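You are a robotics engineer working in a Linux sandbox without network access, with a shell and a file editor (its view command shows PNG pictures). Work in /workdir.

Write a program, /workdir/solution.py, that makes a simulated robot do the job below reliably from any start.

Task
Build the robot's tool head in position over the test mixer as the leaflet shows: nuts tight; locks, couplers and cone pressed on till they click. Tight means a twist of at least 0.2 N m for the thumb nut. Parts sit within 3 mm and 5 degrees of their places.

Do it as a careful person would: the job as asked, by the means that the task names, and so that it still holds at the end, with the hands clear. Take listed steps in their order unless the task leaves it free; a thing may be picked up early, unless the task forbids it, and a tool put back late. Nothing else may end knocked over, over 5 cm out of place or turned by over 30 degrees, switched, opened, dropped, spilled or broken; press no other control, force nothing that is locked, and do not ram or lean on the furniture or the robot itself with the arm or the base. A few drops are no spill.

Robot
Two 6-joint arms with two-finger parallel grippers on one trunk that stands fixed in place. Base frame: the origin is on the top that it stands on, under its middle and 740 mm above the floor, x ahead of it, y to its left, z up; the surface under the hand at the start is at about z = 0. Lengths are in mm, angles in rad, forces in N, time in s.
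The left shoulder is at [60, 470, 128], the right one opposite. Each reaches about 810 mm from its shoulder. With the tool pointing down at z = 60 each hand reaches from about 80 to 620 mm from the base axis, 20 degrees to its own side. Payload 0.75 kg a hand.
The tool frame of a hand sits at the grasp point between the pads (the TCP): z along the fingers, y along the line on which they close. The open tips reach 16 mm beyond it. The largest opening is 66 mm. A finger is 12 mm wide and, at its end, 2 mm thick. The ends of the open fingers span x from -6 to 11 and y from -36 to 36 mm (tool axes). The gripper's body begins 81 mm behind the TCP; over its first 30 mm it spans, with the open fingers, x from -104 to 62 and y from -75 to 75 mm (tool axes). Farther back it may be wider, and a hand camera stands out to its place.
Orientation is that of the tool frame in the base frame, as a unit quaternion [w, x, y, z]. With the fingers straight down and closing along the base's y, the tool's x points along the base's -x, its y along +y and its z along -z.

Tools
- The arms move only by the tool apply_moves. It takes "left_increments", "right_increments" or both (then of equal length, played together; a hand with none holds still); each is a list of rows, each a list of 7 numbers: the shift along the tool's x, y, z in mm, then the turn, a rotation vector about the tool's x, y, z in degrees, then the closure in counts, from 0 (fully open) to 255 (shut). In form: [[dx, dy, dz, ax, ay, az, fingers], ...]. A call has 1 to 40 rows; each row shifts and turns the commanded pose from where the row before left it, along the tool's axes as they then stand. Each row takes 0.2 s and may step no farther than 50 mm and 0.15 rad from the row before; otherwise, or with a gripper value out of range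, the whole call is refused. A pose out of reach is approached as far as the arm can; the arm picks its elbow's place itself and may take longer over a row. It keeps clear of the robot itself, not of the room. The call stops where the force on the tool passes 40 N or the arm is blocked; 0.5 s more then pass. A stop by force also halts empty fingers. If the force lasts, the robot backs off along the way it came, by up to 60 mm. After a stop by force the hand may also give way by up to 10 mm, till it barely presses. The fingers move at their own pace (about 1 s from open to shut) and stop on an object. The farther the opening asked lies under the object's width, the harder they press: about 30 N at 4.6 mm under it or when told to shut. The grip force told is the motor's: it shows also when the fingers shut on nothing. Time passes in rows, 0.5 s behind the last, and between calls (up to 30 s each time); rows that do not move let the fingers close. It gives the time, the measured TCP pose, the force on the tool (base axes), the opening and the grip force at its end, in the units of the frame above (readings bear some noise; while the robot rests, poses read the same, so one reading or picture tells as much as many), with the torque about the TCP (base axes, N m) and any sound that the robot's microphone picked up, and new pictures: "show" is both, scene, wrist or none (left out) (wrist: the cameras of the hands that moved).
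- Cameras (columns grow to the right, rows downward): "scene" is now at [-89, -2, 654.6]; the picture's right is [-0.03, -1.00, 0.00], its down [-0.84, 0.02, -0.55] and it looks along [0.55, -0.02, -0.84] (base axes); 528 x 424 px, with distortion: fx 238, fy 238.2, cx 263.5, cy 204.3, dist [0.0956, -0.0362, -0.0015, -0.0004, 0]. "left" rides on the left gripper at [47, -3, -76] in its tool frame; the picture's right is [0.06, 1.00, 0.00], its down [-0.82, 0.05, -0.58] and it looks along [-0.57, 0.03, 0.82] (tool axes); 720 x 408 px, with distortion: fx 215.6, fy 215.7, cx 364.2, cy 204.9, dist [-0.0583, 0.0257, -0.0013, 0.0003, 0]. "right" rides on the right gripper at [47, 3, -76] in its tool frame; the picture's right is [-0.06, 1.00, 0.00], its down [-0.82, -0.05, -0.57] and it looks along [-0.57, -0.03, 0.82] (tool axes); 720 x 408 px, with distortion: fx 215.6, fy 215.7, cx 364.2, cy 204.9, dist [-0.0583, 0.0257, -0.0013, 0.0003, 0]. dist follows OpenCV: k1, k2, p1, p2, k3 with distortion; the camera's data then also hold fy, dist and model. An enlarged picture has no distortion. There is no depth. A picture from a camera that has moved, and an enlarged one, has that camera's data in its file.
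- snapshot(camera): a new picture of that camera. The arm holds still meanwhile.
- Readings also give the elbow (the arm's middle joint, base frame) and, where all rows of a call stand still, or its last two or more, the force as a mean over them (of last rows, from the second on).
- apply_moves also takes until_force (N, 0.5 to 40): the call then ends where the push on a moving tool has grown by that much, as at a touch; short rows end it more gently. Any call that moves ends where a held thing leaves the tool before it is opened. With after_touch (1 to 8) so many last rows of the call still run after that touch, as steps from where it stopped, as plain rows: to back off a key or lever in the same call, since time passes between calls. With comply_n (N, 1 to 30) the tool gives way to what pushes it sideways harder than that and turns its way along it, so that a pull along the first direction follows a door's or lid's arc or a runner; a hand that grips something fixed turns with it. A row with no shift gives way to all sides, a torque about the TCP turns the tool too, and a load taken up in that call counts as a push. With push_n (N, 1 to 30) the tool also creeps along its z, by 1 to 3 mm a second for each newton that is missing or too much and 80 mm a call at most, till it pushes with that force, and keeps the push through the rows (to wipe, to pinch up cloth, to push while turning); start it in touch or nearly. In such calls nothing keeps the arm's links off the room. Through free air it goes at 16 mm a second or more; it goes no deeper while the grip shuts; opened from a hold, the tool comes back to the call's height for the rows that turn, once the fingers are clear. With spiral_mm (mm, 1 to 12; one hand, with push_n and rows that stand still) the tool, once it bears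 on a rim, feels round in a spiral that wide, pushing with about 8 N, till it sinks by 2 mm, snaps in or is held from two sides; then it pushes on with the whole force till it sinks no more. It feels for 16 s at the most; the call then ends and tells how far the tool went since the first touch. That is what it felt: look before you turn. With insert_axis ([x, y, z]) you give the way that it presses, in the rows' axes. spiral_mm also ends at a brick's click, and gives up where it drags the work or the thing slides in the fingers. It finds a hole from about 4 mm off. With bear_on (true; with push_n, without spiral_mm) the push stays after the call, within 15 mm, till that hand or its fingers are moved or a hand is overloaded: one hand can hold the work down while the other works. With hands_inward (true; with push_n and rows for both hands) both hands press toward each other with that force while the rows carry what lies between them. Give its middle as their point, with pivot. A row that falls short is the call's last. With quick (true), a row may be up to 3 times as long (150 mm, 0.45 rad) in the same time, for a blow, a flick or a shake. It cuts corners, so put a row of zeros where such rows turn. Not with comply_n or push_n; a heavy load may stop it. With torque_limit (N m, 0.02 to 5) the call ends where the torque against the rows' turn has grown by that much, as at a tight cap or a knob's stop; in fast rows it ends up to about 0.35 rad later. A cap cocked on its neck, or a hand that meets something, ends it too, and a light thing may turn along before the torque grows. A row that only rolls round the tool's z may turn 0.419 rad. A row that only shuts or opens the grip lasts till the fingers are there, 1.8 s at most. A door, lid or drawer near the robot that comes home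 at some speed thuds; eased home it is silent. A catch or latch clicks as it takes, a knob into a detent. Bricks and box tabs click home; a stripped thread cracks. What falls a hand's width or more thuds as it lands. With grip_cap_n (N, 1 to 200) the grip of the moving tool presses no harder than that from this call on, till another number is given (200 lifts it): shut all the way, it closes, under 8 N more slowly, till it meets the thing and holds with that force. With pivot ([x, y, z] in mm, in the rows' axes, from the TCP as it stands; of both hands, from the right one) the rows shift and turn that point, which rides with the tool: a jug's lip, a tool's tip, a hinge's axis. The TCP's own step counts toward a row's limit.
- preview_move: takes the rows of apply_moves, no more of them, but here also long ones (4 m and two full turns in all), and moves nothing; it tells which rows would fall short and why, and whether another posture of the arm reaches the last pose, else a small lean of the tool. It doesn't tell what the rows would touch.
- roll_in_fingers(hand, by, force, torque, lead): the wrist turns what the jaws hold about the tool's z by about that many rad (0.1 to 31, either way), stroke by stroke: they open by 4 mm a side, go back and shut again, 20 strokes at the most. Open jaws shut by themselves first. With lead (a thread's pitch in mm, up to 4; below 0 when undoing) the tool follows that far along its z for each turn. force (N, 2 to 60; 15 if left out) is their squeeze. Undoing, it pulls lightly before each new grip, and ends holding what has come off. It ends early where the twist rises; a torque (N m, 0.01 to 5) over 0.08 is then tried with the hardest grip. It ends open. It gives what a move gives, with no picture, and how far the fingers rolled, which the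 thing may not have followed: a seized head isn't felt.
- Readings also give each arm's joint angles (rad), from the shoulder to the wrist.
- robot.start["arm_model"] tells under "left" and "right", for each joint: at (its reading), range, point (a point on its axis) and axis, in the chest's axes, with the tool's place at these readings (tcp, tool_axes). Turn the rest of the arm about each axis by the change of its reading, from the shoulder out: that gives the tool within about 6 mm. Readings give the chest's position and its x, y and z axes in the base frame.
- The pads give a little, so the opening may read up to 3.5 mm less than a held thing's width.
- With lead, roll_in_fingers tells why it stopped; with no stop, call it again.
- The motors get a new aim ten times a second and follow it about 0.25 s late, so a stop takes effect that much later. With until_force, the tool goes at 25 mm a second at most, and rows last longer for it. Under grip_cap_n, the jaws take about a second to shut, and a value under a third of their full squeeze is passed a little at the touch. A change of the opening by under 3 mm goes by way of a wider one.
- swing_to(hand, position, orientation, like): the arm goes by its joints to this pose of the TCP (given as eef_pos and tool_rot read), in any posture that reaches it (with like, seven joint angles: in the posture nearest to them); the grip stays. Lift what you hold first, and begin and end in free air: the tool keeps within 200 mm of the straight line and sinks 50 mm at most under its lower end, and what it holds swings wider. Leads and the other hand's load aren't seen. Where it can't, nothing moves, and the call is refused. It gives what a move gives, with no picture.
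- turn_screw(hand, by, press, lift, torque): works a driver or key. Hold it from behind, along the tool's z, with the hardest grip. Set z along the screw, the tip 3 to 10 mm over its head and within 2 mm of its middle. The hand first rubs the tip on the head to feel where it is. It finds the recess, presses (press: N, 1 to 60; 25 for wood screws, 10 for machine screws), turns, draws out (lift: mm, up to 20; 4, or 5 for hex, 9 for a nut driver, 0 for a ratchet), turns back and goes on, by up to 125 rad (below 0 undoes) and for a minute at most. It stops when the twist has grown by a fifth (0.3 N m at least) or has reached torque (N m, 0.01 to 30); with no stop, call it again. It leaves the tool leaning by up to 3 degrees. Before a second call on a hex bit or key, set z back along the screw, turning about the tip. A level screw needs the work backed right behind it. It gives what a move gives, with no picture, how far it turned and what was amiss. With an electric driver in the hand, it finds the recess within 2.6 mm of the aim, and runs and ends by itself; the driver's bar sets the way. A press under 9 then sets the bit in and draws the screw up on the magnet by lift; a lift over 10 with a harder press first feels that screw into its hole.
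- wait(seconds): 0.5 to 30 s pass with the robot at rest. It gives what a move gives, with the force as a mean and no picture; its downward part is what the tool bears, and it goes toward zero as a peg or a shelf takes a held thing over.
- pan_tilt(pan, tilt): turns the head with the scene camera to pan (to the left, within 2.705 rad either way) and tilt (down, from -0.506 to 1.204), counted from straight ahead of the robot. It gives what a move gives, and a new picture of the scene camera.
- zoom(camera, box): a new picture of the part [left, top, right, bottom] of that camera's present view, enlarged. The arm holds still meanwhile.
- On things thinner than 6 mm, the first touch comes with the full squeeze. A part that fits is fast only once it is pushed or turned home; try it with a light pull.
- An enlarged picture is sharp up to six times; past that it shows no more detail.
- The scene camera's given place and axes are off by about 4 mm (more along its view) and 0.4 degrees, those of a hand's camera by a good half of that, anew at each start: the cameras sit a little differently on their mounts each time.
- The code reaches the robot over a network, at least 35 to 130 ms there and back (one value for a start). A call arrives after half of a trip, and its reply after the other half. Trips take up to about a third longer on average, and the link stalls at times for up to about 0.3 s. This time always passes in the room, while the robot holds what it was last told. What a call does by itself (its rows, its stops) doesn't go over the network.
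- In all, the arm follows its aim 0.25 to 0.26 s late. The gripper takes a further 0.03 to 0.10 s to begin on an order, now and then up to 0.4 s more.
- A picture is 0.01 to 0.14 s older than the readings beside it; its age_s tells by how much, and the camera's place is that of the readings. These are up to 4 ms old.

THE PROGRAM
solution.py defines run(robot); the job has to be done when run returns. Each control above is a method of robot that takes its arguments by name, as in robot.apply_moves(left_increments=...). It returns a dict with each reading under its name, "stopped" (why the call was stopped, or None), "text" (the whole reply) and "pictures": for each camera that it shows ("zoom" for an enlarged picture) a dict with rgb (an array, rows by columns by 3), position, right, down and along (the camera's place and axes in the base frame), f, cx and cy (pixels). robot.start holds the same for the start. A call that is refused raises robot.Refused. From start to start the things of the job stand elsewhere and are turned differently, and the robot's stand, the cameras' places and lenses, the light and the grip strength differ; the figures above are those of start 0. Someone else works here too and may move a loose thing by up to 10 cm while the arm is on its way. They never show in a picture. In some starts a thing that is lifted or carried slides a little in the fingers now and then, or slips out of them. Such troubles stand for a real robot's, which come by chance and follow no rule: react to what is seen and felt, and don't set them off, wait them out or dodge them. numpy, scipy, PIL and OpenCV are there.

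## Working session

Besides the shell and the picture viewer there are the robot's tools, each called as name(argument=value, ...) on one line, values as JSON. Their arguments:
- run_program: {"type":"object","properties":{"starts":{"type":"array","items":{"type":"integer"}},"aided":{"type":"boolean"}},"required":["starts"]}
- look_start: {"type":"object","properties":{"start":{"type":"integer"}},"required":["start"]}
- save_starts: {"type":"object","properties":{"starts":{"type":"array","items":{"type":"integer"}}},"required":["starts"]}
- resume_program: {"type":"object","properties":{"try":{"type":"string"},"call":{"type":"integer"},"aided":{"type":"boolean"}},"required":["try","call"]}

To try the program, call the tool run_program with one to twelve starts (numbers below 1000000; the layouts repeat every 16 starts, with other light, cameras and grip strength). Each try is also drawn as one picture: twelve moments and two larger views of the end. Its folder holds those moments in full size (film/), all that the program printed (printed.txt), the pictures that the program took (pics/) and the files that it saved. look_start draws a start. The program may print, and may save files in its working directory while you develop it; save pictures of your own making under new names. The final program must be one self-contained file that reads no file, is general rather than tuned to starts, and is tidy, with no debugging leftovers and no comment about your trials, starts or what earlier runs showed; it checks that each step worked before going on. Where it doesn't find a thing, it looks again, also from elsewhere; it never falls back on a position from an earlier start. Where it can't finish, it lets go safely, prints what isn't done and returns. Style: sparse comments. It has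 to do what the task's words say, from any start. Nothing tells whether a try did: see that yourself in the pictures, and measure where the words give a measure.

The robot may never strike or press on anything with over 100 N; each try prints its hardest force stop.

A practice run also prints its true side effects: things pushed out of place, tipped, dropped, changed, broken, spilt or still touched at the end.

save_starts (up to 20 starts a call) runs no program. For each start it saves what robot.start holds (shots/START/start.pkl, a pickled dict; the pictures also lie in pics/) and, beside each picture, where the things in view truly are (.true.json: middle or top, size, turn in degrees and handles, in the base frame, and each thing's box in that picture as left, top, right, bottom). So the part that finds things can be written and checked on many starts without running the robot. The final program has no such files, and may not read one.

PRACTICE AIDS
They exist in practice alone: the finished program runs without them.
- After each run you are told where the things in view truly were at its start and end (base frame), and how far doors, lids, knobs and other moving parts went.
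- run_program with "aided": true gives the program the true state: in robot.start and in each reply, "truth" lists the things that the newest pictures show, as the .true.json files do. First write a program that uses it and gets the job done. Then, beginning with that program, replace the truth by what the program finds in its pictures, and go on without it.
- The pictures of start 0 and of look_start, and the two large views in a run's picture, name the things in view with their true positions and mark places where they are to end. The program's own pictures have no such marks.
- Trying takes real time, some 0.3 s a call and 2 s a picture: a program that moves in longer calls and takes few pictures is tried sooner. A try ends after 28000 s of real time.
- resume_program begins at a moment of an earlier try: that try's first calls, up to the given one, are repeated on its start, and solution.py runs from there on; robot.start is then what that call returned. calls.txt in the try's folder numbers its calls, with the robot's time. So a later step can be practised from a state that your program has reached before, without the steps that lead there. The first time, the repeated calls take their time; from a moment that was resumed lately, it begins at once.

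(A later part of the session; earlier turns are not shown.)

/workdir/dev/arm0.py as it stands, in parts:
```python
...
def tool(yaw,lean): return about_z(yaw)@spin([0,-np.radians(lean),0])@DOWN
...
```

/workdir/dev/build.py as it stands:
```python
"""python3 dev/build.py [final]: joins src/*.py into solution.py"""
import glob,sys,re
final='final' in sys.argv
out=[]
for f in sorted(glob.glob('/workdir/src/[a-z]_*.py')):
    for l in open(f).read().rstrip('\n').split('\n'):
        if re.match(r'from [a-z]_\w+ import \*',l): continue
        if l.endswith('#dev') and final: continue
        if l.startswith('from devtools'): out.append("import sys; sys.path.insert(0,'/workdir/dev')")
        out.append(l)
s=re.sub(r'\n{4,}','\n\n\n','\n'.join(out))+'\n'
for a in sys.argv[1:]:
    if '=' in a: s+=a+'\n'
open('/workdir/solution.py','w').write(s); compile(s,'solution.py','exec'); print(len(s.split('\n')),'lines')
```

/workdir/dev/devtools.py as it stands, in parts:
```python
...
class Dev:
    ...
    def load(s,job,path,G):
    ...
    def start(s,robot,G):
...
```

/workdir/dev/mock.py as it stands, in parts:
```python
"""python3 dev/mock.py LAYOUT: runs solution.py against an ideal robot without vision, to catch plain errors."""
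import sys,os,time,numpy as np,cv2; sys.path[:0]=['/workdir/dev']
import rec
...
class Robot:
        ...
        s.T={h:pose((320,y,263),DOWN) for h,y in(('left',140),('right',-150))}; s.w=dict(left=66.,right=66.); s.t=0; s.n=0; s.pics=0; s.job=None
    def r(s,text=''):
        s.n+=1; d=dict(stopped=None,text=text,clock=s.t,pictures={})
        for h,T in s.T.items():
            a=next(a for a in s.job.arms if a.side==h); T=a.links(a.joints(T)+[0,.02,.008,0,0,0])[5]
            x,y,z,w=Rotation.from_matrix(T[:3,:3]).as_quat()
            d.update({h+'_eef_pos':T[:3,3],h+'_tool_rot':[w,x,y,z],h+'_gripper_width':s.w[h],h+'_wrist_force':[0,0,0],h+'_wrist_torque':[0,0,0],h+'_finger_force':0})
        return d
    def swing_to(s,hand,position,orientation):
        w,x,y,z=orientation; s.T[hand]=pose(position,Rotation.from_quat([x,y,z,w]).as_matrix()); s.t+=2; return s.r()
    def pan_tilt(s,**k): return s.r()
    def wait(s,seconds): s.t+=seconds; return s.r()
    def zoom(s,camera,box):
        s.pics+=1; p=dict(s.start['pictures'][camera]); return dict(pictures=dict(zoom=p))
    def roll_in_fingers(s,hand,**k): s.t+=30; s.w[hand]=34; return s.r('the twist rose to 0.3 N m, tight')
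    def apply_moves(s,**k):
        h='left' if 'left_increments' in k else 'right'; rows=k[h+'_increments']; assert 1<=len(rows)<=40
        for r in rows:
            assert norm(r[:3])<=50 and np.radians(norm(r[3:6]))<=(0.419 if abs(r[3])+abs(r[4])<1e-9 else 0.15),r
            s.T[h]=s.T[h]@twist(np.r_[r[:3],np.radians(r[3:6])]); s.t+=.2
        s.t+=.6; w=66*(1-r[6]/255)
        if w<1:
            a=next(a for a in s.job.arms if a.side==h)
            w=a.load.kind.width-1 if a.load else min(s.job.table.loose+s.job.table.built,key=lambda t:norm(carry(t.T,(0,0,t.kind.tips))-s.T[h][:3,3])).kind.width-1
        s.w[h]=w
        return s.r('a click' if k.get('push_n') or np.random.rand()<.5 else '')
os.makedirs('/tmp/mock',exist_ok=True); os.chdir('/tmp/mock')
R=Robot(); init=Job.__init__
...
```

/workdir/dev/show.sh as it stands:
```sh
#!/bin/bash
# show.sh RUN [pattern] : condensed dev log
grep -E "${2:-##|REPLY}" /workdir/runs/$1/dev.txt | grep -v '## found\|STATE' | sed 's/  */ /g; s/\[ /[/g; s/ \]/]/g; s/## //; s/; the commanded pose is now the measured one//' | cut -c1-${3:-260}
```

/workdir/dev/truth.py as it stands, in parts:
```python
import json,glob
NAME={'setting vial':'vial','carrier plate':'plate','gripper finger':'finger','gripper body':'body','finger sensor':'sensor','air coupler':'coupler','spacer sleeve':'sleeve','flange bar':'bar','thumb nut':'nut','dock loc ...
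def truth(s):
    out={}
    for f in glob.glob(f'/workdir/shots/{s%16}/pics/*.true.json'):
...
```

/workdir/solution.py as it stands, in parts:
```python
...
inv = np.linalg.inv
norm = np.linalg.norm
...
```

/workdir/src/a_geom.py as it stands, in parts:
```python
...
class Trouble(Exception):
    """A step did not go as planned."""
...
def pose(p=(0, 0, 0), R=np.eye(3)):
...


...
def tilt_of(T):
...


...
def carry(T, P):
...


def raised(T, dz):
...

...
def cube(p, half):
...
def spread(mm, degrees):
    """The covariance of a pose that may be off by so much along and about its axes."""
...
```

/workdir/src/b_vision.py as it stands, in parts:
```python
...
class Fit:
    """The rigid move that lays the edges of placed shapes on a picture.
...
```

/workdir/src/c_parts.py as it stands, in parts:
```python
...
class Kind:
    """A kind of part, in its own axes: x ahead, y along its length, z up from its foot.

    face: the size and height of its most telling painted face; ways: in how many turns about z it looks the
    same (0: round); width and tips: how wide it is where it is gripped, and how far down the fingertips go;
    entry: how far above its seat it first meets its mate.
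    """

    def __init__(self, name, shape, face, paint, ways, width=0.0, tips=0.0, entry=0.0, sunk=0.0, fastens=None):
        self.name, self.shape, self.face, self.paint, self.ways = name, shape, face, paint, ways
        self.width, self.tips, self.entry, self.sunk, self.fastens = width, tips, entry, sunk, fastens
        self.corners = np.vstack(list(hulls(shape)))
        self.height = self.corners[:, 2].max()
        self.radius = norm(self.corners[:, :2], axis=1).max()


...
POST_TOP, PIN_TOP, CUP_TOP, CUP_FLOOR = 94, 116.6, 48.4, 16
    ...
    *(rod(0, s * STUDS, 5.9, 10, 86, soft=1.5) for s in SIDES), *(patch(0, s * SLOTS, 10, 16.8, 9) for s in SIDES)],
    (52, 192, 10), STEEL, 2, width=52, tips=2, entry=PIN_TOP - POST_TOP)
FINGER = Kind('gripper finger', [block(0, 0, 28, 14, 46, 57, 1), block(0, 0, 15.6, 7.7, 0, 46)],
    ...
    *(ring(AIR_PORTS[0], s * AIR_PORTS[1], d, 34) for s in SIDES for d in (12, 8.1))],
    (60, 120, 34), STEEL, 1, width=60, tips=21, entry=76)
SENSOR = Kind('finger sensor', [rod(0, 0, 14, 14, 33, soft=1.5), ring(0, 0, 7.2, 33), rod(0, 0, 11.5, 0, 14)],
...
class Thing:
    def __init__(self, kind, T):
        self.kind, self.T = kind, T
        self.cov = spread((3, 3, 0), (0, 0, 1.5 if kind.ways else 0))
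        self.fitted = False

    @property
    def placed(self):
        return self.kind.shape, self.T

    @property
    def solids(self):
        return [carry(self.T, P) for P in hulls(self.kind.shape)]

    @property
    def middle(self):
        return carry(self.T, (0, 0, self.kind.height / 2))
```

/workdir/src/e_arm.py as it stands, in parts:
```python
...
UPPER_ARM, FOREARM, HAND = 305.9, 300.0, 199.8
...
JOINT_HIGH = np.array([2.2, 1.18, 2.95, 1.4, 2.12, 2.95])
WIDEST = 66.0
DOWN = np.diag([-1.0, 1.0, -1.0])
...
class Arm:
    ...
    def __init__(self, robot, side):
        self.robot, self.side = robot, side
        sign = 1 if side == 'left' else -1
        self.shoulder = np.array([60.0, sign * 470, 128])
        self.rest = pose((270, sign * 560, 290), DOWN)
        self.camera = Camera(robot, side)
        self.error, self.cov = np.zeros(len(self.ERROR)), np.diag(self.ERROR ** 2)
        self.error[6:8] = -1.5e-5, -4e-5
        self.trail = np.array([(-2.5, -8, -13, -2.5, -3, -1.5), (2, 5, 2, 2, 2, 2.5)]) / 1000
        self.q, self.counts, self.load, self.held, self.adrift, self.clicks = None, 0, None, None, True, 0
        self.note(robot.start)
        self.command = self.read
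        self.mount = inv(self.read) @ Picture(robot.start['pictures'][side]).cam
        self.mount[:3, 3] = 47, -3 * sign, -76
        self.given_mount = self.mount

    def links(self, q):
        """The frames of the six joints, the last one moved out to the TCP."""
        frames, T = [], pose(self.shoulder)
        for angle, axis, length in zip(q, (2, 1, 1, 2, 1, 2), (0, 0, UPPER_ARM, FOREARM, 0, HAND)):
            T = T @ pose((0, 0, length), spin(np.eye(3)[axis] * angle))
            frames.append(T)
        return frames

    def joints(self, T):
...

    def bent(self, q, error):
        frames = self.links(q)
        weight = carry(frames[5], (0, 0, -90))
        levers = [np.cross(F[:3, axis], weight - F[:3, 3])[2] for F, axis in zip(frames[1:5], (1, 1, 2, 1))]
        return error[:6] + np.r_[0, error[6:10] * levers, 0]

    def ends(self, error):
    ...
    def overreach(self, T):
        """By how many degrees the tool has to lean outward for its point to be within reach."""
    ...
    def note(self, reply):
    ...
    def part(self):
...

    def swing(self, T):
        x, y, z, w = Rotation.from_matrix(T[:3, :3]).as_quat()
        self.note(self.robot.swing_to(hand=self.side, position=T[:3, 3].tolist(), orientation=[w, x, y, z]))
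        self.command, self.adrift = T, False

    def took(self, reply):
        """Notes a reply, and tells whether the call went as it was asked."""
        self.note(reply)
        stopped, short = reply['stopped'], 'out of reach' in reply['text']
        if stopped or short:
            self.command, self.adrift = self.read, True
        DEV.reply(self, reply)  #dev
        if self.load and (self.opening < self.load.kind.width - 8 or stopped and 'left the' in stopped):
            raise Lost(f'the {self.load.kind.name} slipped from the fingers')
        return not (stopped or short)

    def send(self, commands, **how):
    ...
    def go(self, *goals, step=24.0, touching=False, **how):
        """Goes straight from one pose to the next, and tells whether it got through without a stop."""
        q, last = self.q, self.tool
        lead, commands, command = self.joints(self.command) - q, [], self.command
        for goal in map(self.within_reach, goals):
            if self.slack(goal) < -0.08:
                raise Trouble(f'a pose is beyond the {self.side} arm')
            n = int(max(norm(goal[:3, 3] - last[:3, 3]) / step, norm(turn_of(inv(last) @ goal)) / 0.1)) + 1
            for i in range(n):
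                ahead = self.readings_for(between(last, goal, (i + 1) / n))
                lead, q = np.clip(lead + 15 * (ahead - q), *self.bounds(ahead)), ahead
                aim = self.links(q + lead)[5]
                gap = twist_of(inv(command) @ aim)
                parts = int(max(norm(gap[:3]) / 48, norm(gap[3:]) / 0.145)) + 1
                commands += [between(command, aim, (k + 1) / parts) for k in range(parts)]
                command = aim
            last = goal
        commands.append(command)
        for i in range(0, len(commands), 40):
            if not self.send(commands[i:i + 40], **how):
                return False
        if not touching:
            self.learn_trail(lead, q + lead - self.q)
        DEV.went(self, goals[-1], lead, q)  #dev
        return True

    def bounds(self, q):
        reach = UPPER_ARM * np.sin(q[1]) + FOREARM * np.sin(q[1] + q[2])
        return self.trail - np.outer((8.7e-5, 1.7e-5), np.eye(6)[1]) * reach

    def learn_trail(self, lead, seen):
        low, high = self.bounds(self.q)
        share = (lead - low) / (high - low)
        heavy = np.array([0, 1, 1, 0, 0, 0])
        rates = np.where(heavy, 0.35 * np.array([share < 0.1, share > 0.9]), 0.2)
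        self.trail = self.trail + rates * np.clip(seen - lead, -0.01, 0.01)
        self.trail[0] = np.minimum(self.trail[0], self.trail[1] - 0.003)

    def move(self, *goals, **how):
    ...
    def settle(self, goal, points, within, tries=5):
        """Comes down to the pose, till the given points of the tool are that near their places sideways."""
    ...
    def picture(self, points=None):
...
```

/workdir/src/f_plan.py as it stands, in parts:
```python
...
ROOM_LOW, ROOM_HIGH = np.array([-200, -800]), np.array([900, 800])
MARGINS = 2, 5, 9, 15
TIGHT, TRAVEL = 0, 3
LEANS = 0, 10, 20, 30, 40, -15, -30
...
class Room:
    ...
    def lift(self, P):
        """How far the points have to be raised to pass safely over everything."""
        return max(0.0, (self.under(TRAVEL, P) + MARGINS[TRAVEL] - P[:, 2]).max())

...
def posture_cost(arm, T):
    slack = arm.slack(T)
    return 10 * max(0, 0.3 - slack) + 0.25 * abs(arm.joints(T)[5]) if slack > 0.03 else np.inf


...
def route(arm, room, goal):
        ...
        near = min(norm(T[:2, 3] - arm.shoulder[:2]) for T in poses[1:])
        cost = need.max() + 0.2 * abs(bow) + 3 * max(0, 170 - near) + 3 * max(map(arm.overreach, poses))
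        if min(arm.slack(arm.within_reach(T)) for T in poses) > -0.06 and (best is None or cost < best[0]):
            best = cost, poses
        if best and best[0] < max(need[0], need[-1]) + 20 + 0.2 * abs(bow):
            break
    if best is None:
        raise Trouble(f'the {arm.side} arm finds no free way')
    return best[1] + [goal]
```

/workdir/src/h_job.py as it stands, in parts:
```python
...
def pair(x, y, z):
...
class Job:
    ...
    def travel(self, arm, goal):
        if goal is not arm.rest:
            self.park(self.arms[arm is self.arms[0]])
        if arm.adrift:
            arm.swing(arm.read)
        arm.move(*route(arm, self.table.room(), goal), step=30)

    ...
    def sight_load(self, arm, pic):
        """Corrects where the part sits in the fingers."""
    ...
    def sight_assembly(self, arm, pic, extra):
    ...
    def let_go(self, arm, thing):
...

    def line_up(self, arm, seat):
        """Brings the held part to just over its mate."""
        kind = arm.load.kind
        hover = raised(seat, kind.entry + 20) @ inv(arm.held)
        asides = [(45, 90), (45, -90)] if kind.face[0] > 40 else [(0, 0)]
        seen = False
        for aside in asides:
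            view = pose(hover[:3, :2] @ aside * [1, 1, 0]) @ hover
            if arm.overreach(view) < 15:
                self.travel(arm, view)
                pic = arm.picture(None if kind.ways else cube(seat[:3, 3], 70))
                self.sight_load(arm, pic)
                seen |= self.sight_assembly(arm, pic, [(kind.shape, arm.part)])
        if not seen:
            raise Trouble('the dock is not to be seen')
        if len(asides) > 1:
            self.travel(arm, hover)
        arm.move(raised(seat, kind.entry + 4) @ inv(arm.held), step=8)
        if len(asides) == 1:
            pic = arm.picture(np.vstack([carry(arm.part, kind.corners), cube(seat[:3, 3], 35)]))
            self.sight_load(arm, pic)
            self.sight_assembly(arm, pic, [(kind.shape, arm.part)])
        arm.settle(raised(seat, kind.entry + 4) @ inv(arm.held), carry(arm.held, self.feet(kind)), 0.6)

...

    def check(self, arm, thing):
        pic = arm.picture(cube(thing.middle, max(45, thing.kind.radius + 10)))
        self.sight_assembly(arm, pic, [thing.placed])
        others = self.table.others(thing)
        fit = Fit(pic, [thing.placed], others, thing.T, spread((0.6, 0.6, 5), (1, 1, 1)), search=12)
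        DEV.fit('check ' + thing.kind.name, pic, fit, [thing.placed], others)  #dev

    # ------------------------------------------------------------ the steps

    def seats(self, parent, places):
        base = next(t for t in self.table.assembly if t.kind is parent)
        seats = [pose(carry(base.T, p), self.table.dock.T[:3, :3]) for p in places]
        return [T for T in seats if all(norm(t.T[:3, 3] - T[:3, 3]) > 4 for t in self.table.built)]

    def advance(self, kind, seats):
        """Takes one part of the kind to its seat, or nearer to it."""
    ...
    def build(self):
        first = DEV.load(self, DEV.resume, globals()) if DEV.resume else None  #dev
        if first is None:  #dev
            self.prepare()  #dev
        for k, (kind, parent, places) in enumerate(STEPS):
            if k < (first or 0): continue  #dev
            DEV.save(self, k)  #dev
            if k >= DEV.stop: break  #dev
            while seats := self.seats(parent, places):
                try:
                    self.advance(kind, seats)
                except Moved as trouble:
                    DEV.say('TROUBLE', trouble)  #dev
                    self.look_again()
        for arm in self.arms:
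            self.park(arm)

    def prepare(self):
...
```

```bash
cd /workdir && python3 - <<'E'
import re
def sub(f,a,b,n=1):
    s=open(f).read(); assert s.count(a)>=1,(f,a); open(f,'w').write(s.replace(a,b) if n==0 else s.replace(a,b,n))
f='src/e_arm.py'
sub(f,"self.q, self.counts, self.load, self.held, self.adrift, self.clicks = None, 0, None, None, True, 0",
      "self.q, self.counts, self.load, self.held, self.clicks = None, 0, None, None, 0\n        self.added = np.zeros(6)")
sub(f,"        self.note(self.robot.swing_to(hand=self.side, position=T[:3, 3].tolist(), orientation=[w, x, y, z]))\n        self.command, self.adrift = T, False",
"""        self.note(self.robot.swing_to(hand=self.side, position=T[:3, 3].tolist(), orientation=[w, x, y, z]))
        self.command, self.added = T, np.zeros(6)

    def restart(self):
        \"\"\"After a stop the robot counts from the measured pose, and adds the arm's sag by itself.\"\"\"
        self.command, self.added = self.read, self.bounds(self.q, 0).mean(0)

    def regain(self):
        if self.added.any():
            self.swing(self.links(self.joints(self.command) + self.added)[5])""")
sub(f,"            self.command, self.adrift = self.read, True\n","            self.restart()\n")
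sub(f,"lead, commands, command = self.joints(self.command) - q, [], self.command","lead, commands, command = self.joints(self.command) + self.added - q, [], self.command")
sub(f,"*self.bounds(ahead)), ahead\n                aim = self.links(q + lead)[5]","*self.bounds(ahead, self.weight)), ahead\n                aim = self.links(q + lead - self.added)[5]")
sub(f,"""    def bounds(self, q):
        reach = UPPER_ARM * np.sin(q[1]) + FOREARM * np.sin(q[1] + q[2])
        return self.trail - np.outer((8.7e-5, 1.7e-5), np.eye(6)[1]) * reach
""","""    def bounds(self, q, weight):
        reach = UPPER_ARM * np.sin(q[1]) + FOREARM * np.sin(q[1] + q[2])
        return self.trail - np.outer((8.7e-5, 1.7e-5), np.eye(6)[1]) * reach + weight * GIVE * self.levers(q, 15)
""")
sub(f,"low, high = self.bounds(self.q)","low, high = self.bounds(self.q, self.weight)")
sub(f,"""    def bent(self, q, error):
        frames = self.links(q)
        weight = carry(frames[5], (0, 0, -90))
        levers = [np.cross(F[:3, axis], weight - F[:3, 3])[2] for F, axis in zip(frames[1:5], (1, 1, 2, 1))]
        return error[:6] + np.r_[0, error[6:10] * levers, 0]
""","""    def levers(self, q, along):
        \"\"\"The levers on the joints of a weight on the tool's axis.\"\"\"
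        frames = self.links(q)
        axes = np.array([F[:3, axis] for F, axis in zip(frames, AXES)])
        arms = carry(frames[5], (0, 0, along)) - np.array(frames)[:, :3, 3]
        return axes[:, 0] * arms[:, 1] - axes[:, 1] * arms[:, 0]

    def bent(self, q, error):
        return error[:6] + np.r_[0, error[6:10], 0] * self.levers(q, -90)
""")
sub(f,"zip(q, (2, 1, 1, 2, 1, 2), (0, 0, UPPER_ARM","zip(q, AXES, (0, 0, UPPER_ARM")
sub(f,"WIDEST = 66.0","AXES = 2, 1, 1, 2, 1, 2\nGIVE = np.array([0, 5, 5, 25, 25, 0]) * 1e-6\nWIDEST = 66.0")
sub(f,"""    def swing(self, T):""","""    @property
    def weight(self):
        return self.load.kind.weight if self.load else 0.0

    def swing(self, T):""")
f='src/c_parts.py'
sub(f,"entry: how far above its seat it first meets its mate.","entry: how far above its seat it first meets its mate; sunk: how deep it stands in the tray; weight in N.")
sub(f,"entry=0.0, sunk=0.0, fastens=None):","entry=0.0, sunk=0.0, weight=0.0,\n                 fastens=None):")
sub(f,"self.sunk, self.fastens = width, tips, entry, sunk, fastens","self.sunk = width, tips, entry, sunk\n        self.weight, self.fastens = weight, fastens")
sub(f,"entry=PIN_TOP - POST_TOP)","entry=PIN_TOP - POST_TOP, weight=2.7)")
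sub(f,"tips=21, entry=76)","tips=21, entry=76, weight=3.4)")
f='src/f_plan.py'
sub(f,"MARGINS = 2, 5, 9, 15\nTIGHT, TRAVEL = 0, 3","MARGINS = 2, 5, 9, 20\nTRAVEL, HEADROOM = 3, 15")
sub(f,"+ MARGINS[TRAVEL] - P","+ HEADROOM - P")
sub(f,"    return best[1] + [goal]","""    poses = [start, *best[1], goal]
    legs = np.diff([T[:3, 3] for T in poses], axis=0)
    legs /= norm(legs, axis=1, keepdims=True) + 1e-6
    sharp = np.r_[norm(np.diff(legs, axis=0), axis=1) > 0.8, False]
    return [T for T, corner in zip(poses[1:], sharp) for _ in range(1 + corner)]""")
sub(f,"return 10 * max(0, 0.3 - slack) + 0.25 * abs(arm.joints(T)[5]) if slack > 0.03 else np.inf",
 "q = arm.joints(T)\n    return 10 * max(0, 0.3 - slack) + 3 * max(0, 1 - q[2]) + 0.25 * abs(q[5]) if slack > 0.03 else np.inf")
s=open('src/h_job.py').read()
a=s.index("    def line_up(self"); b=s.index("    # ------------------------------------------------------------ the steps")
new='''    # ------------------------------------------------------------ mounting

    def line_up(self, arm, seat):
        """Brings the held part to just over its mate."""
        kind = arm.load.kind
        hover = raised(seat, kind.entry + 20) @ inv(arm.held)
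        asides = [(45, 90), (45, -90)] if kind.face[0] > 40 else [(0, 0)]
        views = [pose(hover[:3, :2] @ aside * [1, 1, 0]) @ hover for aside in asides]
        seen = False
        for view in sorted(views, key=lambda T: norm(T[:3, 3] - arm.tool[:3, 3])):
            if arm.overreach(view) < 15:
                self.travel(arm, view)
                pic = arm.picture(None if kind.ways else cube(seat[:3, 3], 70))
                self.sight_load(arm, pic)
                seen |= self.sight_assembly(arm, pic, [(kind.shape, arm.part)])
        if not seen:
            raise Trouble('the dock is not to be seen')
        if len(asides) > 1:
            self.travel(arm, raised(seat, kind.entry + 20) @ inv(arm.held))
        arm.move(raised(seat, kind.entry + 6) @ inv(arm.held), step=8)
        pic = self.close_look(arm)
        if len(asides) == 1:
            self.sight_assembly(arm, pic, [(kind.shape, arm.part)])
        feet = pair(0, 0.4 * kind.face[1] if kind.radius > 40 else 0, 0)
        arm.settle(raised(seat, kind.entry + 4) @ inv(arm.held), carry(arm.held, feet), 0.6)

    def close_look(self, arm):
        kind = arm.load.kind
        pic = arm.picture(np.vstack([carry(arm.part, kind.corners), cube(carry(arm.part, (0, 0, -15)), 35)]))
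        self.sight_load(arm, pic)
        return pic

    @staticmethod
    def height(arm, seat):
        return arm.part[2, 3] - seat[2, 3]

    def lower(self, arm, seat, end):
        """Lowers the held part in short stages, till it is at that height over its seat or is held up."""
        aim = self.height(arm, seat)
        while aim > end:
            aim = max(end, aim - 9)
            if not arm.go(raised(seat, aim) @ inv(arm.held), step=3, touching=True) or self.height(arm, seat) > aim + 5:
                break

    @staticmethod
    def feel(arm, force):
        """Feels round for the hole, and pushes the part in."""
        down = arm.read[:3, :3].T @ (0, 0, -1)
        arm.send([arm.command] * 2, push_n=force, spiral_mm=3, insert_axis=down.tolist())
        arm.restart()

    def insert(self, arm, seat):
        """Lowers the held part to where it rests, and tells whether it got there."""
        kind = arm.load.kind
        rest = kind.entry - 3 if kind.fastens == 'thread' else 0
        for force in (10, 14, 17):
            self.lower(arm, seat, rest - 3)
            DEV.say('lowered', kind.name, arm.part[:3, 3] - seat[:3, 3])  #dev
            if self.height(arm, seat) > rest + 2.5:
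                self.feel(arm, force)
                DEV.say('felt', kind.name, arm.part[:3, 3] - seat[:3, 3])  #dev
            self.close_look(arm)
            DEV.say('stands', arm.part[:3, 3] - seat[:3, 3], float(tilt_of(arm.part)))  #dev
            height = self.height(arm, seat)
            if height < rest + 3.5 or height > kind.entry - 2.5:
                break
        return height < rest + 3.5

    def press(self, arm, seat, clicks):
        """Presses harder and harder till the part clicks."""
        for depth in range(6, 26, 4):
            if arm.clicks > clicks or not arm.go(raised(seat, -depth) @ inv(arm.held), step=2, touching=True):
                break
        return arm.clicks > clicks

    def screw(self, arm):
        arm.load = None
        for _ in range(5):
            reply = self.robot.roll_in_fingers(hand=arm.side, by=31.0, force=20.0, torque=0.3, lead=1.0)
            arm.took(reply)
            arm.restart()
            DEV.say('rolled', arm.tool[:3, 3])  #dev
            if 'twist' in reply['text']:
                break
        return True

    def mount(self, arm, seat):
        thing, kind, clicks = arm.load, arm.load.kind, arm.clicks
        for _ in range(3):
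            self.line_up(arm, seat)
            if self.insert(arm, seat):
                break
            arm.go(raised(seat, kind.entry + 8) @ inv(arm.held), step=4, touching=True)
        else:
            raise Trouble(f'the {kind.name} does not go in')
        if kind.fastens == 'click':
            DEV.say('pressed', self.press(arm, seat, clicks), arm.part[:3, 3] - seat[:3, 3])  #dev
        arm.go(raised(arm.tool, 0.5), step=3, touching=True)
        if kind.fastens == 'thread':
            self.screw(arm)
        self.let_go(arm, thing)
        thing.T = seat
        self.check(arm, thing)
        self.table.built.append(thing)

    def check(self, arm, thing):
        pic = arm.picture(cube(thing.middle, max(45, thing.kind.radius + 10)))
        self.sight_assembly(arm, pic, [thing.placed])
        others = self.table.others(thing)
        fit = Fit(pic, [thing.placed], others, thing.T, spread((0.6, 0.6, 5), (1, 1, 1)), search=12)
        DEV.fit('check ' + thing.kind.name, pic, fit, [thing.placed], others)  #dev
        DEV.say('checked', thing.kind.name, fit.score, fit.x[:3])  #dev

'''
s=s[:a]+new+s[b:]
s=s.replace("        if arm.adrift:\n            arm.swing(arm.read)\n","        arm.regain()\n")
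s=s.replace("""                except Moved as trouble:
                    DEV.say('TROUBLE', trouble)  #dev
""","""                except Moved as trouble:
                    DEV.say('TROUBLE', trouble)  #dev
                    troubles += 1
                    if troubles > 3:
                        raise
""").replace("            while seats :=","            troubles = 0\n            while seats :=")
open('src/h_job.py','w').write(s)
E
grep -n adrift src/*.py; python3 dev/build.py && time python3 dev/mock.py 0
```

```text
1524 linesTraceback (most recent call last):
  File "/workdir/dev/mock.py", line 50, in <module>
    t0=time.time(); G['run'](R); print('done',len(R.job.table.built),'built; sim',round(R.t),'s',R.n,'calls',R.pics,'pics; cpu',round(time.time()-t0))
                    ~~~~~~~~^^^
  File "solution.py", line 1523, in run
    Job(robot).build()
    ~~~~~~~~~~~~~~~~^^
  File "solution.py", line 1502, in build
    self.advance(kind, seats)
    ~~~~~~~~~~~~^^^^^^^^^^^^^
  File "solution.py", line 1487, in advance
    self.mount(way.arm, way.end)
    ~~~~~~~~~~^^^^^^^^^^^^^^^^^^
  File "solution.py", line 1447, in mount
    raise Trouble(f'the {kind.name} does not go in')
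Trouble: the setting vial does not go in

real	0m48.427s
user	0m9.988s
sys	0m23.401s
```

```bash
cd /workdir && python3 - <<'E'
s=open('dev/mock.py').read()
s=s.replace("import sys,os,time,","import os; os.environ['OMP_NUM_THREADS']=os.environ['OPENBLAS_NUM_THREADS']='1'\nimport sys,os,time,")
s=s.replace("T=a.links(a.joints(T)+[0,.02,.008,0,0,0])[5]","s.step(h); T=a.links(s.q[h])[5]")
s=s.replace("    def r(s,text=''):","""    q={}; add=dict(left=0,right=0)
    def step(s,h):
        a=next(a for a in s.job.arms if a.side==h); c=a.joints(s.T[h])+s.add[h]; lo,hi=a.bounds(s.q.get(h,c),a.weight); s.q[h]=np.clip(s.q.get(h,c),c-hi,c-lo)
    def r(s,text=''):""")
s=s.replace("s.t+=2; return s.r()","s.t+=2; s.add[hand]=0; return s.r()")
s=s.replace("s.t+=.2\n","s.t+=.2; s.step(h)\n")
s=s.replace("        s.w[h]=w\n","        s.w[h]=w\n        if k.get('push_n'): s.stop(h)\n")
s=s.replace("s.w[hand]=34;","s.w[hand]=34; s.stop(hand);")
s=s.replace("    def pan_tilt","    def stop(s,h):\n        a=next(a for a in s.job.arms if a.side==h); s.T[h]=a.links(s.q[h])[5]; s.add[h]=a.bounds(s.q[h],0).mean(0)\n    def pan_tilt")
open('dev/mock.py','w').write(s)
E
time python3 dev/mock.py 0
```

```text
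Traceback (most recent call last):
  File "/workdir/dev/mock.py", line 57, in <module>
    t0=time.time(); G['run'](R); print('done',len(R.job.table.built),'built; sim',round(R.t),'s',R.n,'calls',R.pics,'pics; cpu',round(time.time()-t0))
                    ~~~~~~~~^^^
  File "solution.py", line 1523, in run
    Job(robot).build()
    ~~~~~~~~~~~~~~~~^^
  File "solution.py", line 1502, in build
    self.advance(kind, seats)
    ~~~~~~~~~~~~^^^^^^^^^^^^^
  File "solution.py", line 1487, in advance
    self.mount(way.arm, way.end)
    ~~~~~~~~~~^^^^^^^^^^^^^^^^^^
  File "solution.py", line 1447, in mount
    raise Trouble(f'the {kind.name} does not go in')
Trouble: the setting vial does not go in

real	0m58.600s
user	0m10.210s
sys	0m33.507s
```

```bash
cd /workdir && tail -12 /tmp/mock/dev.txt | cut -c1-200; grep -n "def run" -A5 solution.py; uptime; ps aux --sort=-%cpu | head -4 | cut -c1-150
```

```text
[82]   went l [290.4 -50.7 101.7] miss [-0.  0. -0.] [ 0.  0. -0.] dq [-0. -0. -0. -0.  0. -0.] lead [-2.5 -4.1  2.  -0.2 -3.  -1.5] F [0 0 0] w 34
[83]   REPLY a click
[83]   went l [290.4 -50.7  92.7] miss [-0.  0. -0.] [ 0.  0. -0.] dq [-0. -0. -0. -0.  0. -0.] lead [-2.5 -4.1  2.  -0.2 -3.  -1.5] F [0 0 0] w 34
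[84]   REPLY a click
[84]   went l [290.4 -50.7  83.7] miss [-0.   0.  -0.1] [ 0.  0. -0.] dq [-0. -0. -0. -0.  0. -0.] lead [-2.5 -4.1  2.  -0.2 -3.  -1.5] F [0 0 0] w 34
[85]   REPLY a click
[85]   went l [290.4 -50.7  80.3] miss [-0.   0.  -0.1] [ 0.  0. -0.] dq [-0. -0. -0. -0.  0. -0.] lead [-2.5 -4.1  2.  -0.2 -3.  -1.5] F [0 0 0] w 34
[85] ## lowered setting vial [-0.   0.  -3.1]
[86]   slid 0.90 [0. 0. 0. 0. 0. 0.] snug 0.90
[86]   fit#31 held setting vial 0.90 200 x [0. 0. 0. 0. 0. 0.] sd [0.3 0.2 0.2 0.2 0.2 0.2]
[86] ## stands [ 20.7 195.2 175. ] 11.17
[88]   went l [290.4 -50.7 123.7] miss [-0.  0. -0.] [0. 0. 0.] dq [ 0. -0. -0. -0.  0.  0.] lead [ -2.5  -4.1 -13.   -4.7  -3.    2.5] F [0 0 0] w 34
1521:def run(robot):
1522-    robot = DEV.start(robot, globals())  #dev
1523-    Job(robot).build()
 18:08:50 up  2:15,  0 users,  load average: 0.87, 0.49, 0.25
USER       PID %CPU %MEM    VSZ   RSS TTY      STAT START   TIME COMMAND
agent     3859 33.3  0.1   7112  4204 ?        R    18:08   0:00 ps aux --sort=-%cpu
root         1  0.4  0.3  67816 12956 ?        S<Ll 15:53   0:35 /process_api --firecracker-init --addr 0.0.0.0:2024 --max-ws-buffer-size 32768 --bloc
```

```bash
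cd /workdir && python3 - <<'E'
s=open('dev/mock.py').read()
s=s.replace("p=dict(s.start['pictures'][camera]); return","p=dict(s.start['pictures'][camera])\n        for a in s.job.arms:\n            if a.side==camera: C=a.read@a.given_mount; p.update(position=C[:3,3],right=C[:3,0],down=C[:3,1],along=C[:3,2])\n        return")
open('dev/mock.py','w').write(s)
E
export MALLOC_TRIM_THRESHOLD_=1000000000 MALLOC_MMAP_THRESHOLD_=1000000000; time python3 dev/mock.py 0
```

```text
done 17 built; sim 781 s 355 calls 128 pics; cpu 156
real	2m37.407s
user	1m22.309s
sys	0m31.613s
```

run_program(starts=[0,2,3,6])

```text
start 0: the program crashed; ended at 170 s after 74 calls; force stops 0; side effects: none; picture: runs/022_start0/film.png
truly, at the start (base frame, mm): setting vial middle [157.0, 101.0, 31.0], turned -98.0 degrees; carrier plate middle [370.0, 206.0, 43.0], turned -95.0 degrees; gripper finger middle [265.0, -235.0, 35.0], turned -90.0 degrees; gripper finger middle [265.0, -290.0, 35.0], turned -90.0 degrees; gripper body middle [264.0, 251.0, 17.0], turned -95.0 degrees; finger sensor middle [325.0, -235.0, 23.0], turned -90.0 degrees; spacer sleeve middle [162.0, 383.0, 10.0], turned -127.0 degrees; finger sensor middle [325.0, -290.0, 23.0], turned -90.0 degrees; spacer sleeve middle [387.0, 334.0, 10.0], turned -66.0 degrees; flange bar middle [459.0, 194.0, 10.0], turned -88.0 degrees; air coupler middle [265.0, -355.0, 26.0], turned -90.0 degrees; thumb nut middle [231.0, -458.0, 7.0], turned -99.0 degrees; dock lock middle [417.0, -146.0, 9.0], turned -73.0 degrees; air coupler middle [325.0, -355.0, 26.0], turned -90.0 degrees; thumb nut middle [323.0, -507.0, 7.0], turned -100.0 degrees; dock lock middle [415.0, -317.0, 9.0], turned -114.0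 degrees
truly, at the end (base frame, mm): setting vial middle [290.0, -49.0, 47.0], turned -84.0 degrees; carrier plate middle [199.0, 195.0, 43.0], turned -97.0 degrees; gripper finger middle [265.0, -235.0, 35.0], turned -90.0 degrees; gripper finger middle [265.0, -290.0, 35.0], turned -90.0 degrees; gripper body middle [264.0, 251.0, 17.0], turned -95.0 degrees; finger sensor middle [325.0, -235.0, 23.0], turned -90.0 degrees; spacer sleeve middle [162.0, 383.0, 10.0], turned -127.0 degrees; finger sensor middle [325.0, -290.0, 23.0], turned -90.0 degrees; spacer sleeve middle [387.0, 334.0, 10.0], turned -66.0 degrees; flange bar middle [459.0, 194.0, 10.0], turned -88.0 degrees; air coupler middle [265.0, -355.0, 26.0], turned -90.0 degrees; thumb nut middle [231.0, -458.0, 7.0], turned -99.0 degrees; dock lock middle [417.0, -146.0, 9.0], turned -73.0 degrees; air coupler middle [325.0, -355.0, 26.0], turned -90.0 degrees; thumb nut middle [323.0, -507.0, 7.0], turned -100.0 degrees; dock lock middle [415.0, -317.0, 9.0], turned -114.0 degrees
Traceback (most recent call last):
  File "solution.py", line 1523, in run
    Job(robot).build()
    ~~~~~~~~~~~~~~~~^^
  File "solution.py", line 1502, in build
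    self.advance(kind, seats)
    ~~~~~~~~~~~~^^^^^^^^^^^^^
  File "solution.py", line 1489, in advance
    self.set_down(way.arm, way.end)
    ~~~~~~~~~~~~~^^^^^^^^^^^^^^^^^^
  File "solution.py", line 1347, in set_down
    self.travel(arm, raised(spot, 12) @ inv(arm.held))
    ~~~~~~~~~~~^^^^^^^^^^^^^^^^^^^^^^^^^^^^^^^^^^^^^^^
  File "solution.py", line 1238, in travel
    arm.move(*route(arm, self.table.room(), goal), step=30)
    ~~~~~~~~^^^^^^^^^^^^^^^^^^^^^^^^^^^^^^^^^^^^^^^^^^^^^^^
  File "solution.py", line 837, in move
    if not self.go(*goals, **how):
           ~~~~~~~^^^^^^^^^^^^^^^
  File "solution.py", line 817, in go
    if not self.send(commands[i:i + 40], **how):
           ~~~~~~~~~^^^^^^^^^^^^^^^^^^^^^^^^^^^
  File "solution.py", line 796, in send
    return self.took(self.robot.apply_moves(**{self.side + '_increments': rows}, **how))
           ~~~~~~~~~^^^^^^^^^^^^^^^^^^^^^^^^^^^^^^^^^^^^^^^^^^^^^^^^^^^^^^^^^^^^^^^^^^^^
  File "solution.py", line 787, in took
    raise Lost(f'the {self.load.kind.name} slipped from the fingers')
<run_path>.Lost: the carrier plate slipped from the fingers

start 2: the program ran to its end; ended at 1232 s after 567 calls; force stops 0; side effects: none; picture: runs/022_start2/film.png
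truly, at the start (base frame, mm): setting vial middle [237.0, 107.0, 31.0], turned -95.0 degrees; carrier plate middle [348.0, 143.0, 43.0], turned -79.0 degrees; gripper finger middle [265.0, -285.0, 35.0], turned -90.0 degrees; gripper finger middle [265.0, -340.0, 35.0], turned -90.0 degrees; gripper body middle [147.0, 141.0, 17.0], turned -78.0 degrees; finger sensor middle [325.0, -285.0, 23.0], turned -90.0 degrees; spacer sleeve middle [385.0, 292.0, 10.0], turned -79.0 degrees; finger sensor middle [325.0, -340.0, 23.0], turned -90.0 degrees; spacer sleeve middle [202.0, 302.0, 10.0], turned -60.0 degrees; flange bar middle [491.0, 106.0, 10.0], turned -53.0 degrees; air coupler middle [265.0, -405.0, 26.0], turned -90.0 degrees; thumb nut middle [272.0, -529.0, 7.0], turned -113.0 degrees; dock lock middle [453.0, -266.0, 9.0], turned -98.0 degrees; air coupler middle [325.0, -405.0, 26.0], turned -90.0 degrees; thumb nut middle [370.0, -549.0, 7.0], turned -57.0 degrees; dock lock middle [377.0, -384.0, 9.0], turned -115.0 degrees
truly, at the end (base frame, mm): setting vial middle [291.0, -99.0, 47.0], turned -95.0 degrees; carrier plate middle [290.0, -100.0, 137.0], turned -90.0 degrees; gripper finger middle [291.0, -77.0, 87.0], turned 90.0 degrees; gripper finger middle [290.0, -124.0, 87.0], turned -91.0 degrees; gripper body middle [290.0, -101.0, 121.0], turned -90.0 degrees; finger sensor middle [311.0, -121.0, 141.0], turned -58.0 degrees; spacer sleeve middle [291.0, -53.0, 148.0], turned -168.0 degrees; finger sensor middle [311.0, -82.0, 141.0], turned 1.0 degrees; spacer sleeve middle [291.0, -148.0, 148.0], turned -74.0 degrees; flange bar middle [290.0, -101.0, 168.0], turned -91.0 degrees; air coupler middle [269.0, -121.0, 144.0], turned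 -14.0 degrees; thumb nut middle [291.0, -52.0, 178.0], turned 156.0 degrees; dock lock middle [290.0, -18.0, 113.0], turned -157.0 degrees; air coupler middle [269.0, -81.0, 144.0], turned -44.0 degrees; thumb nut middle [290.0, -148.0, 179.0], turned 136.0 degrees; dock lock middle [290.0, -182.0, 113.0], turned -39.0 degrees

start 3: the program crashed; ended at 152 s after 57 calls; force stops 0; side effects: th vial is still touched; picture: runs/022_start3/film.png
truly, at the start (base frame, mm): setting vial middle [240.0, 61.0, 31.0], turned -91.0 degrees; carrier plate middle [325.0, 120.0, 43.0], turned -81.0 degrees; gripper finger middle [265.0, -285.0, 35.0], turned -90.0 degrees; gripper finger middle [265.0, -340.0, 35.0], turned -90.0 degrees; gripper body middle [141.0, 107.0, 17.0], turned -77.0 degrees; finger sensor middle [325.0, -285.0, 23.0], turned -90.0 degrees; spacer sleeve middle [225.0, 192.0, 10.0], turned -98.0 degrees; finger sensor middle [325.0, -340.0, 23.0], turned -90.0 degrees; spacer sleeve middle [242.0, 273.0, 10.0], turned -121.0 degrees; flange bar middle [497.0, 56.0, 10.0], turned -128.0 degrees; air coupler middle [265.0, -405.0, 26.0], turned -90.0 degrees; thumb nut middle [171.0, -398.0, 7.0], turned -116.0 degrees; dock lock middle [436.0, -196.0, 9.0], turned -55.0 degrees; air coupler middle [325.0, -405.0, 26.0], turned -90.0 degrees; thumb nut middle [205.0, -453.0, 7.0], turned -57.0 degrees; dock lock middle [438.0, -295.0, 9.0], turned -73.0 degrees
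truly, at the end (base frame, mm): setting vial middle [287.0, -97.0, 99.0], turned -106.0 degrees; carrier plate middle [325.0, 120.0, 43.0], turned -81.0 degrees; gripper finger middle [265.0, -285.0, 35.0], turned -90.0 degrees; gripper finger middle [265.0, -340.0, 35.0], turned -90.0 degrees; gripper body middle [141.0, 107.0, 17.0], turned -77.0 degrees; finger sensor middle [325.0, -285.0, 23.0], turned -90.0 degrees; spacer sleeve middle [225.0, 192.0, 10.0], turned -98.0 degrees; finger sensor middle [325.0, -340.0, 23.0], turned -90.0 degrees; spacer sleeve middle [242.0, 273.0, 10.0], turned -121.0 degrees; flange bar middle [497.0, 56.0, 10.0], turned -128.0 degrees; air coupler middle [265.0, -405.0, 26.0], turned -90.0 degrees; thumb nut middle [171.0, -398.0, 7.0], turned -116.0 degrees; dock lock middle [436.0, -196.0, 9.0], turned -55.0 degrees; air coupler middle [325.0, -405.0, 26.0], turned -90.0 degrees; thumb nut middle [205.0, -453.0, 7.0], turned -57.0 degrees; dock lock middle [438.0, -295.0, 9.0], turned -73.0 degrees
Traceback (most recent call last):
  File "solution.py", line 1523, in run
    Job(robot).build()
    ~~~~~~~~~~~~~~~~^^
  File "solution.py", line 1502, in build
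    self.advance(kind, seats)
    ~~~~~~~~~~~~^^^^^^^^^^^^^
  File "solution.py", line 1487, in advance
    self.mount(way.arm, way.end)
    ~~~~~~~~~~^^^^^^^^^^^^^^^^^^
  File "solution.py", line 1442, in mount
    self.line_up(arm, seat)
    ~~~~~~~~~~~~^^^^^^^^^^^
  File "solution.py", line 1369, in line_up
    raise Trouble('the dock is not to be seen')
<run_path>.Trouble: the dock is not to be seen

start 6: the program crashed; ended at 500 s after 253 calls; force stops 0; side effects: none; picture: runs/022_start6/film.png
truly, at the start (base frame, mm): setting vial middle [241.0, 59.0, 31.0], turned -75.0 degrees; carrier plate middle [359.0, 162.0, 43.0], turned -93.0 degrees; gripper finger middle [265.0, -285.0, 35.0], turned -90.0 degrees; gripper finger middle [265.0, -340.0, 35.0], turned -90.0 degrees; gripper body middle [151.0, 192.0, 17.0], turned -105.0 degrees; finger sensor middle [325.0, -285.0, 23.0], turned -90.0 degrees; spacer sleeve middle [185.0, 311.0, 10.0], turned -58.0 degrees; finger sensor middle [325.0, -340.0, 23.0], turned -90.0 degrees; spacer sleeve middle [377.0, 345.0, 10.0], turned -80.0 degrees; flange bar middle [445.0, 196.0, 10.0], turned -107.0 degrees; air coupler middle [265.0, -405.0, 26.0], turned -90.0 degrees; thumb nut middle [271.0, -555.0, 7.0], turned -78.0 degrees; dock lock middle [382.0, -247.0, 9.0], turned -52.0 degrees; air coupler middle [325.0, -405.0, 26.0], turned -90.0 degrees; thumb nut middle [239.0, -473.0, 7.0], turned -113.0 degrees; dock lock middle [432.0, -353.0, 9.0], turned -108.0 degrees
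truly, at the end (base frame, mm): setting vial middle [291.0, -100.0, 47.0], turned -90.0 degrees; carrier plate middle [290.0, -101.0, 137.0], turned -90.0 degrees; gripper finger middle [290.0, -78.0, 87.0], turned 90.0 degrees; gripper finger middle [291.0, -124.0, 87.0], turned -90.0 degrees; gripper body middle [106.0, -13.0, 17.0], turned -92.0 degrees; finger sensor middle [325.0, -285.0, 23.0], turned -90.0 degrees; spacer sleeve middle [185.0, 311.0, 10.0], turned -58.0 degrees; finger sensor middle [325.0, -340.0, 23.0], turned -90.0 degrees; spacer sleeve middle [377.0, 345.0, 10.0], turned -80.0 degrees; flange bar middle [445.0, 196.0, 10.0], turned -107.0 degrees; air coupler middle [265.0, -405.0, 26.0], turned -90.0 degrees; thumb nut middle [271.0, -555.0, 7.0], turned -78.0 degrees; dock lock middle [290.0, -18.0, 113.0], turned -67.0 degrees; air coupler middle [325.0, -405.0, 26.0], turned -90.0 degrees; thumb nut middle [239.0, -473.0, 7.0], turned -113.0 degrees; dock lock middle [290.0, -182.0, 113.0], turned -168.0 degrees
Traceback (most recent call last):
  File "solution.py", line 1523, in run
    Job(robot).build()
    ~~~~~~~~~~~~~~~~^^
  File "solution.py", line 1502, in build
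    self.advance(kind, seats)
    ~~~~~~~~~~~~^^^^^^^^^^^^^
  File "solution.py", line 1483, in advance
    raise Trouble(f'no hand gets at the {kind.name}')
<run_path>.Trouble: no hand gets at the gripper body
```

```bash
cd /workdir && dev/show.sh 022_start2 "##|REPLY" 230 | grep -v gripped | sed 's/stopped in row 2 (.* hand): //; s/the \(left\|right\) tool went since the first touch/went/'
```

```text
[38] carry setting vial right 2.70 [237.5 107.7 0.] [291.9 -99.5 16.] lean 20.00 yaw 75.00 75.41
[58] lowered setting vial [1. 1.7 0.6]
[59] stands [0.5 1.2 0.4] 0.17
[63] checked setting vial 0.80 [0.1 -0.2 0.8]
[63] carry carrier plate left 4.04 [348.2 145.1 0.] [135. -50. 0.] lean 0.00 yaw -78.56 -90.00
[83] carry carrier plate right 0.18 [135.9 -52.8 0.] [291.9 -99.5 94.] lean 0.00 yaw 89.80 90.41
[109] lowered carrier plate [-0.4 1.3 0.3]
[110] stands [-0.8 1. -0.] 0.19
[114] checked carrier plate 0.92 [-0.7 0.3 -0.2]
[114] carry gripper finger right 0.91 [268.9 -340.6 6.] [292.1 -123. 58.] lean 0.00 yaw 92.44 90.41
[138] lowered gripper finger [-0.3 0.2 0.6]
[139] stands [-0.7 -0.1 0.6] 0.07
[143] checked gripper finger 0.87 [-0.2 -0.2 1.2]
[143] carry gripper finger right 1.20 [268.6 -285.4 6.] [291.8 -76. 58.] lean 0.00 yaw -89.57 90.41
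[166] lowered gripper finger [0.9 0.5 0.8]
[167] stands [0.5 0.5 1.] 0.51
[171] checked gripper finger 0.94 [0.1 -0.1 1.3]
[171] carry dock lock right 1.17 [381.5 -383.1 -0.] [292.5 -181.5 104.] lean 0.00 yaw 15.00 90.41
[189] REPLY heard: snap
[190] lowered dock lock [0.6 -0.1 0.3]
[191] stands [0.2 -0.6 0.6] 0.39
[191] pressed True [0.2 -0.6 0.6]
[195] checked dock lock 0.81 [0. -0.3 -0.2]
[195] carry dock lock right 1.50 [457.5 -264.2 0.] [291.3 -17.5 104.] lean 0.00 yaw 150.00 90.41
[214] REPLY heard: snap
[215] lowered dock lock [0.6 0.4 0.5]
[216] stands [0.1 0.1 0.6] 0.17
[216] pressed True [0.1 0.1 0.6]
[220] checked dock lock 0.82 [0.2 -0.2 -0.1]
[220] carry gripper body left 3.25 [146.7 141. 0.] [160. 0. 0.] lean 0.00 yaw -77.05 -90.00
[239] carry gripper body right 0.19 [159.9 -2.1 0.] [291.9 -99.5 104.] lean 0.00 yaw 89.98 90.41
[273] lowered gripper body [0.5 0.5 0.3]
[274] stands [0.3 0. 0.1] 0.15
[278] checked gripper body 0.91 [-0.1 -0.5 0.1]
[278] carry finger sensor right 0.55 [328.8 -284.9 6.] [313.9 -119.4 124.] lean 0.00 yaw 30.00 60.41
[298] lowered finger sensor [0.6 0.5 0.5]
[299] stands [0.2 0.4 0.4] 0.04
[303] checked finger sensor 0.75 [-0. 0.2 -0.1]
[303] carry finger sensor right 0.79 [329.3 -340.1 6.] [313.6 -79.4 124.] lean 0.00 yaw 30.00 120.41
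[322] lowered finger sensor [-0.2 0.3 0.5]
[323] stands [-0.8 -0. 0.2] 0.17
[327] checked finger sensor 0.73 [-0.1 0.5 -0.5]
[327] carry air coupler right 0.51 [329.9 -405.3 12.] [270.7 -79.7 129.8] lean 0.00 yaw 15.00 60.41
[341] REPLY heard: snap
[342] lowered air coupler [-0.5 -0.6 0.8]
[343] stands [-1.1 -0.5 0.7] 0.13
[343] pressed True [-1.1 -0.5 0.7]
[347] checked air coupler 0.81 [-0.2 -0. -1.1]
[347] carry air coupler right 0.65 [269.6 -405.9 12.] [271. -119.7 129.8] lean 0.00 yaw 15.00 90.41
[364] REPLY heard: snap
[364] lowered air coupler [-0.4 -0.7 1.2]
[365] stands [-0.5 -0.7 1.] 0.02
[365] pressed True [-0.5 -0.7 1.]
[369] checked air coupler 0.80 [-0.2 0.2 -0.3]
[369] carry spacer sleeve left 3.03 [384.3 294.6 0.] [291.6 -51.5 138.] lean 20.00 yaw 15.00 -74.59
[389] lowered spacer sleeve [0.3 0.4 40.4]
[390] REPLY went: [-1.6, -2.4, -41.9] / it sank and bears again, or is held from two sides
[390] felt spacer sleeve [-1.1 -2.3 -1.6]
[391] stands [0.4 -0.6 -1.4] 1.17
[395] checked spacer sleeve 0.85 [0.4 0.2 -0.3]
[395] carry spacer sleeve left 3.70 [200.1 302.9 0.] [160. 0. 0.] lean 0.00 yaw -45.00 -75.00
[410] carry spacer sleeve right 0.67 [160.6 0.6 0.] [292.3 -147.5 138.] lean 0.00 yaw 75.11 90.41
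[432] lowered spacer sleeve [0.3 0.4 -0.3]
[433] stands [0. 0.1 -0.5] 0.17
[437] checked spacer sleeve 0.90 [-0.2 -0.3 -0.2]
[437] carry flange bar left 4.07 [493.9 109.9 -0.] [160. 0. 0.] lean 20.00 yaw -51.68 -90.00
[453] carry flange bar right 0.19 [161.3 -0.1 0.] [291.9 -99.5 158.] lean 0.00 yaw 90.18 90.41
[475] lowered flange bar [0.1 0.4 -0.6]
[476] stands [-0.1 -0. -0.5] 0.22
[480] checked flange bar 0.91 [0. 0.4 -0.7]
[480] carry thumb nut right 0.73 [375.3 -549.1 0.] [292.3 -147.5 166.] lean 0.00 yaw -60.00 60.41
[500] lowered thumb nut [0.1 -0.3 7.9]
[501] stands [0. -0.3 7.9] 0.28
[503] REPLY stopped: the force on the tool changed by as much as was asked / fingers rolled: 4.887 / strokes: 3
[503] rolled [290.5 -148.8 239.9]
[504] REPLY fingers rolled: 0.0 / strokes: 0 / stopped: the jaws are shut, and hold nothing
[504] rolled [291.4 -148.9 240.6]
[505] REPLY fingers rolled: 0.0 / strokes: 0 / stopped: the jaws are shut, and hold nothing
[505] rolled [291.6 -148.9 240.9]
[506] REPLY fingers rolled: 0.0 / strokes: 0 / stopped: the jaws are shut, and hold nothing
[506] rolled [291.5 -148.7 241.3]
[507] REPLY fingers rolled: 0.0 / strokes: 0 / stopped: the jaws are shut, and hold nothing
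[507] rolled [291.6 -148.8 241.4]
[510] checked thumb nut 0.79 [0.1 -0.3 4.5]
[510] carry thumb nut right 0.75 [277.3 -530.1 0.] [291.6 -51.5 166.] lean 0.00 yaw -15.00 60.41
[531] lowered thumb nut [0.6 -0. 6.2]
[532] stands [0.4 -0.2 6.2] 0.22
[534] REPLY fingers rolled: 2.88 / strokes: 5 / stopped: the arm has no room for the strokes
[534] rolled [291.5 -50.8 191.3]
[535] REPLY fingers rolled: 0.052 / strokes: 3 / stopped: the arm has no room for the strokes
[535] rolled [293.4 -49.8 189.7]
[536] REPLY fingers rolled: 0.052 / strokes: 3 / stopped: the arm has no room for the strokes
[536] rolled [293.2 -47.3 173.4]
[537] REPLY fingers rolled: 0.052 / strokes: 3 / stopped: the arm has no room for the strokes
[537] rolled [292.7 -47.9 173.2]
[538] REPLY fingers rolled: 0.052 / strokes: 3 / stopped: the arm has no room for the strokes
[538] rolled [292.6 -47.9 174.]
[541] checked thumb nut 0.85 [0.1 0. 4.7]
[541] carry changer cone right 0.99 [385.3 -440. 0.] [291.9 -99.5 166.] lean 10.00 yaw 0.00 60.41
[561] REPLY heard: snap
[561] lowered changer cone [1.1 -0.7 0.7]
[562] stands [1. -0.9 0.4] 0.20
[562] pressed True [1. -0.9 0.4]
[566] checked changer cone 0.52 [-0.1 0.2 -0.7]
```

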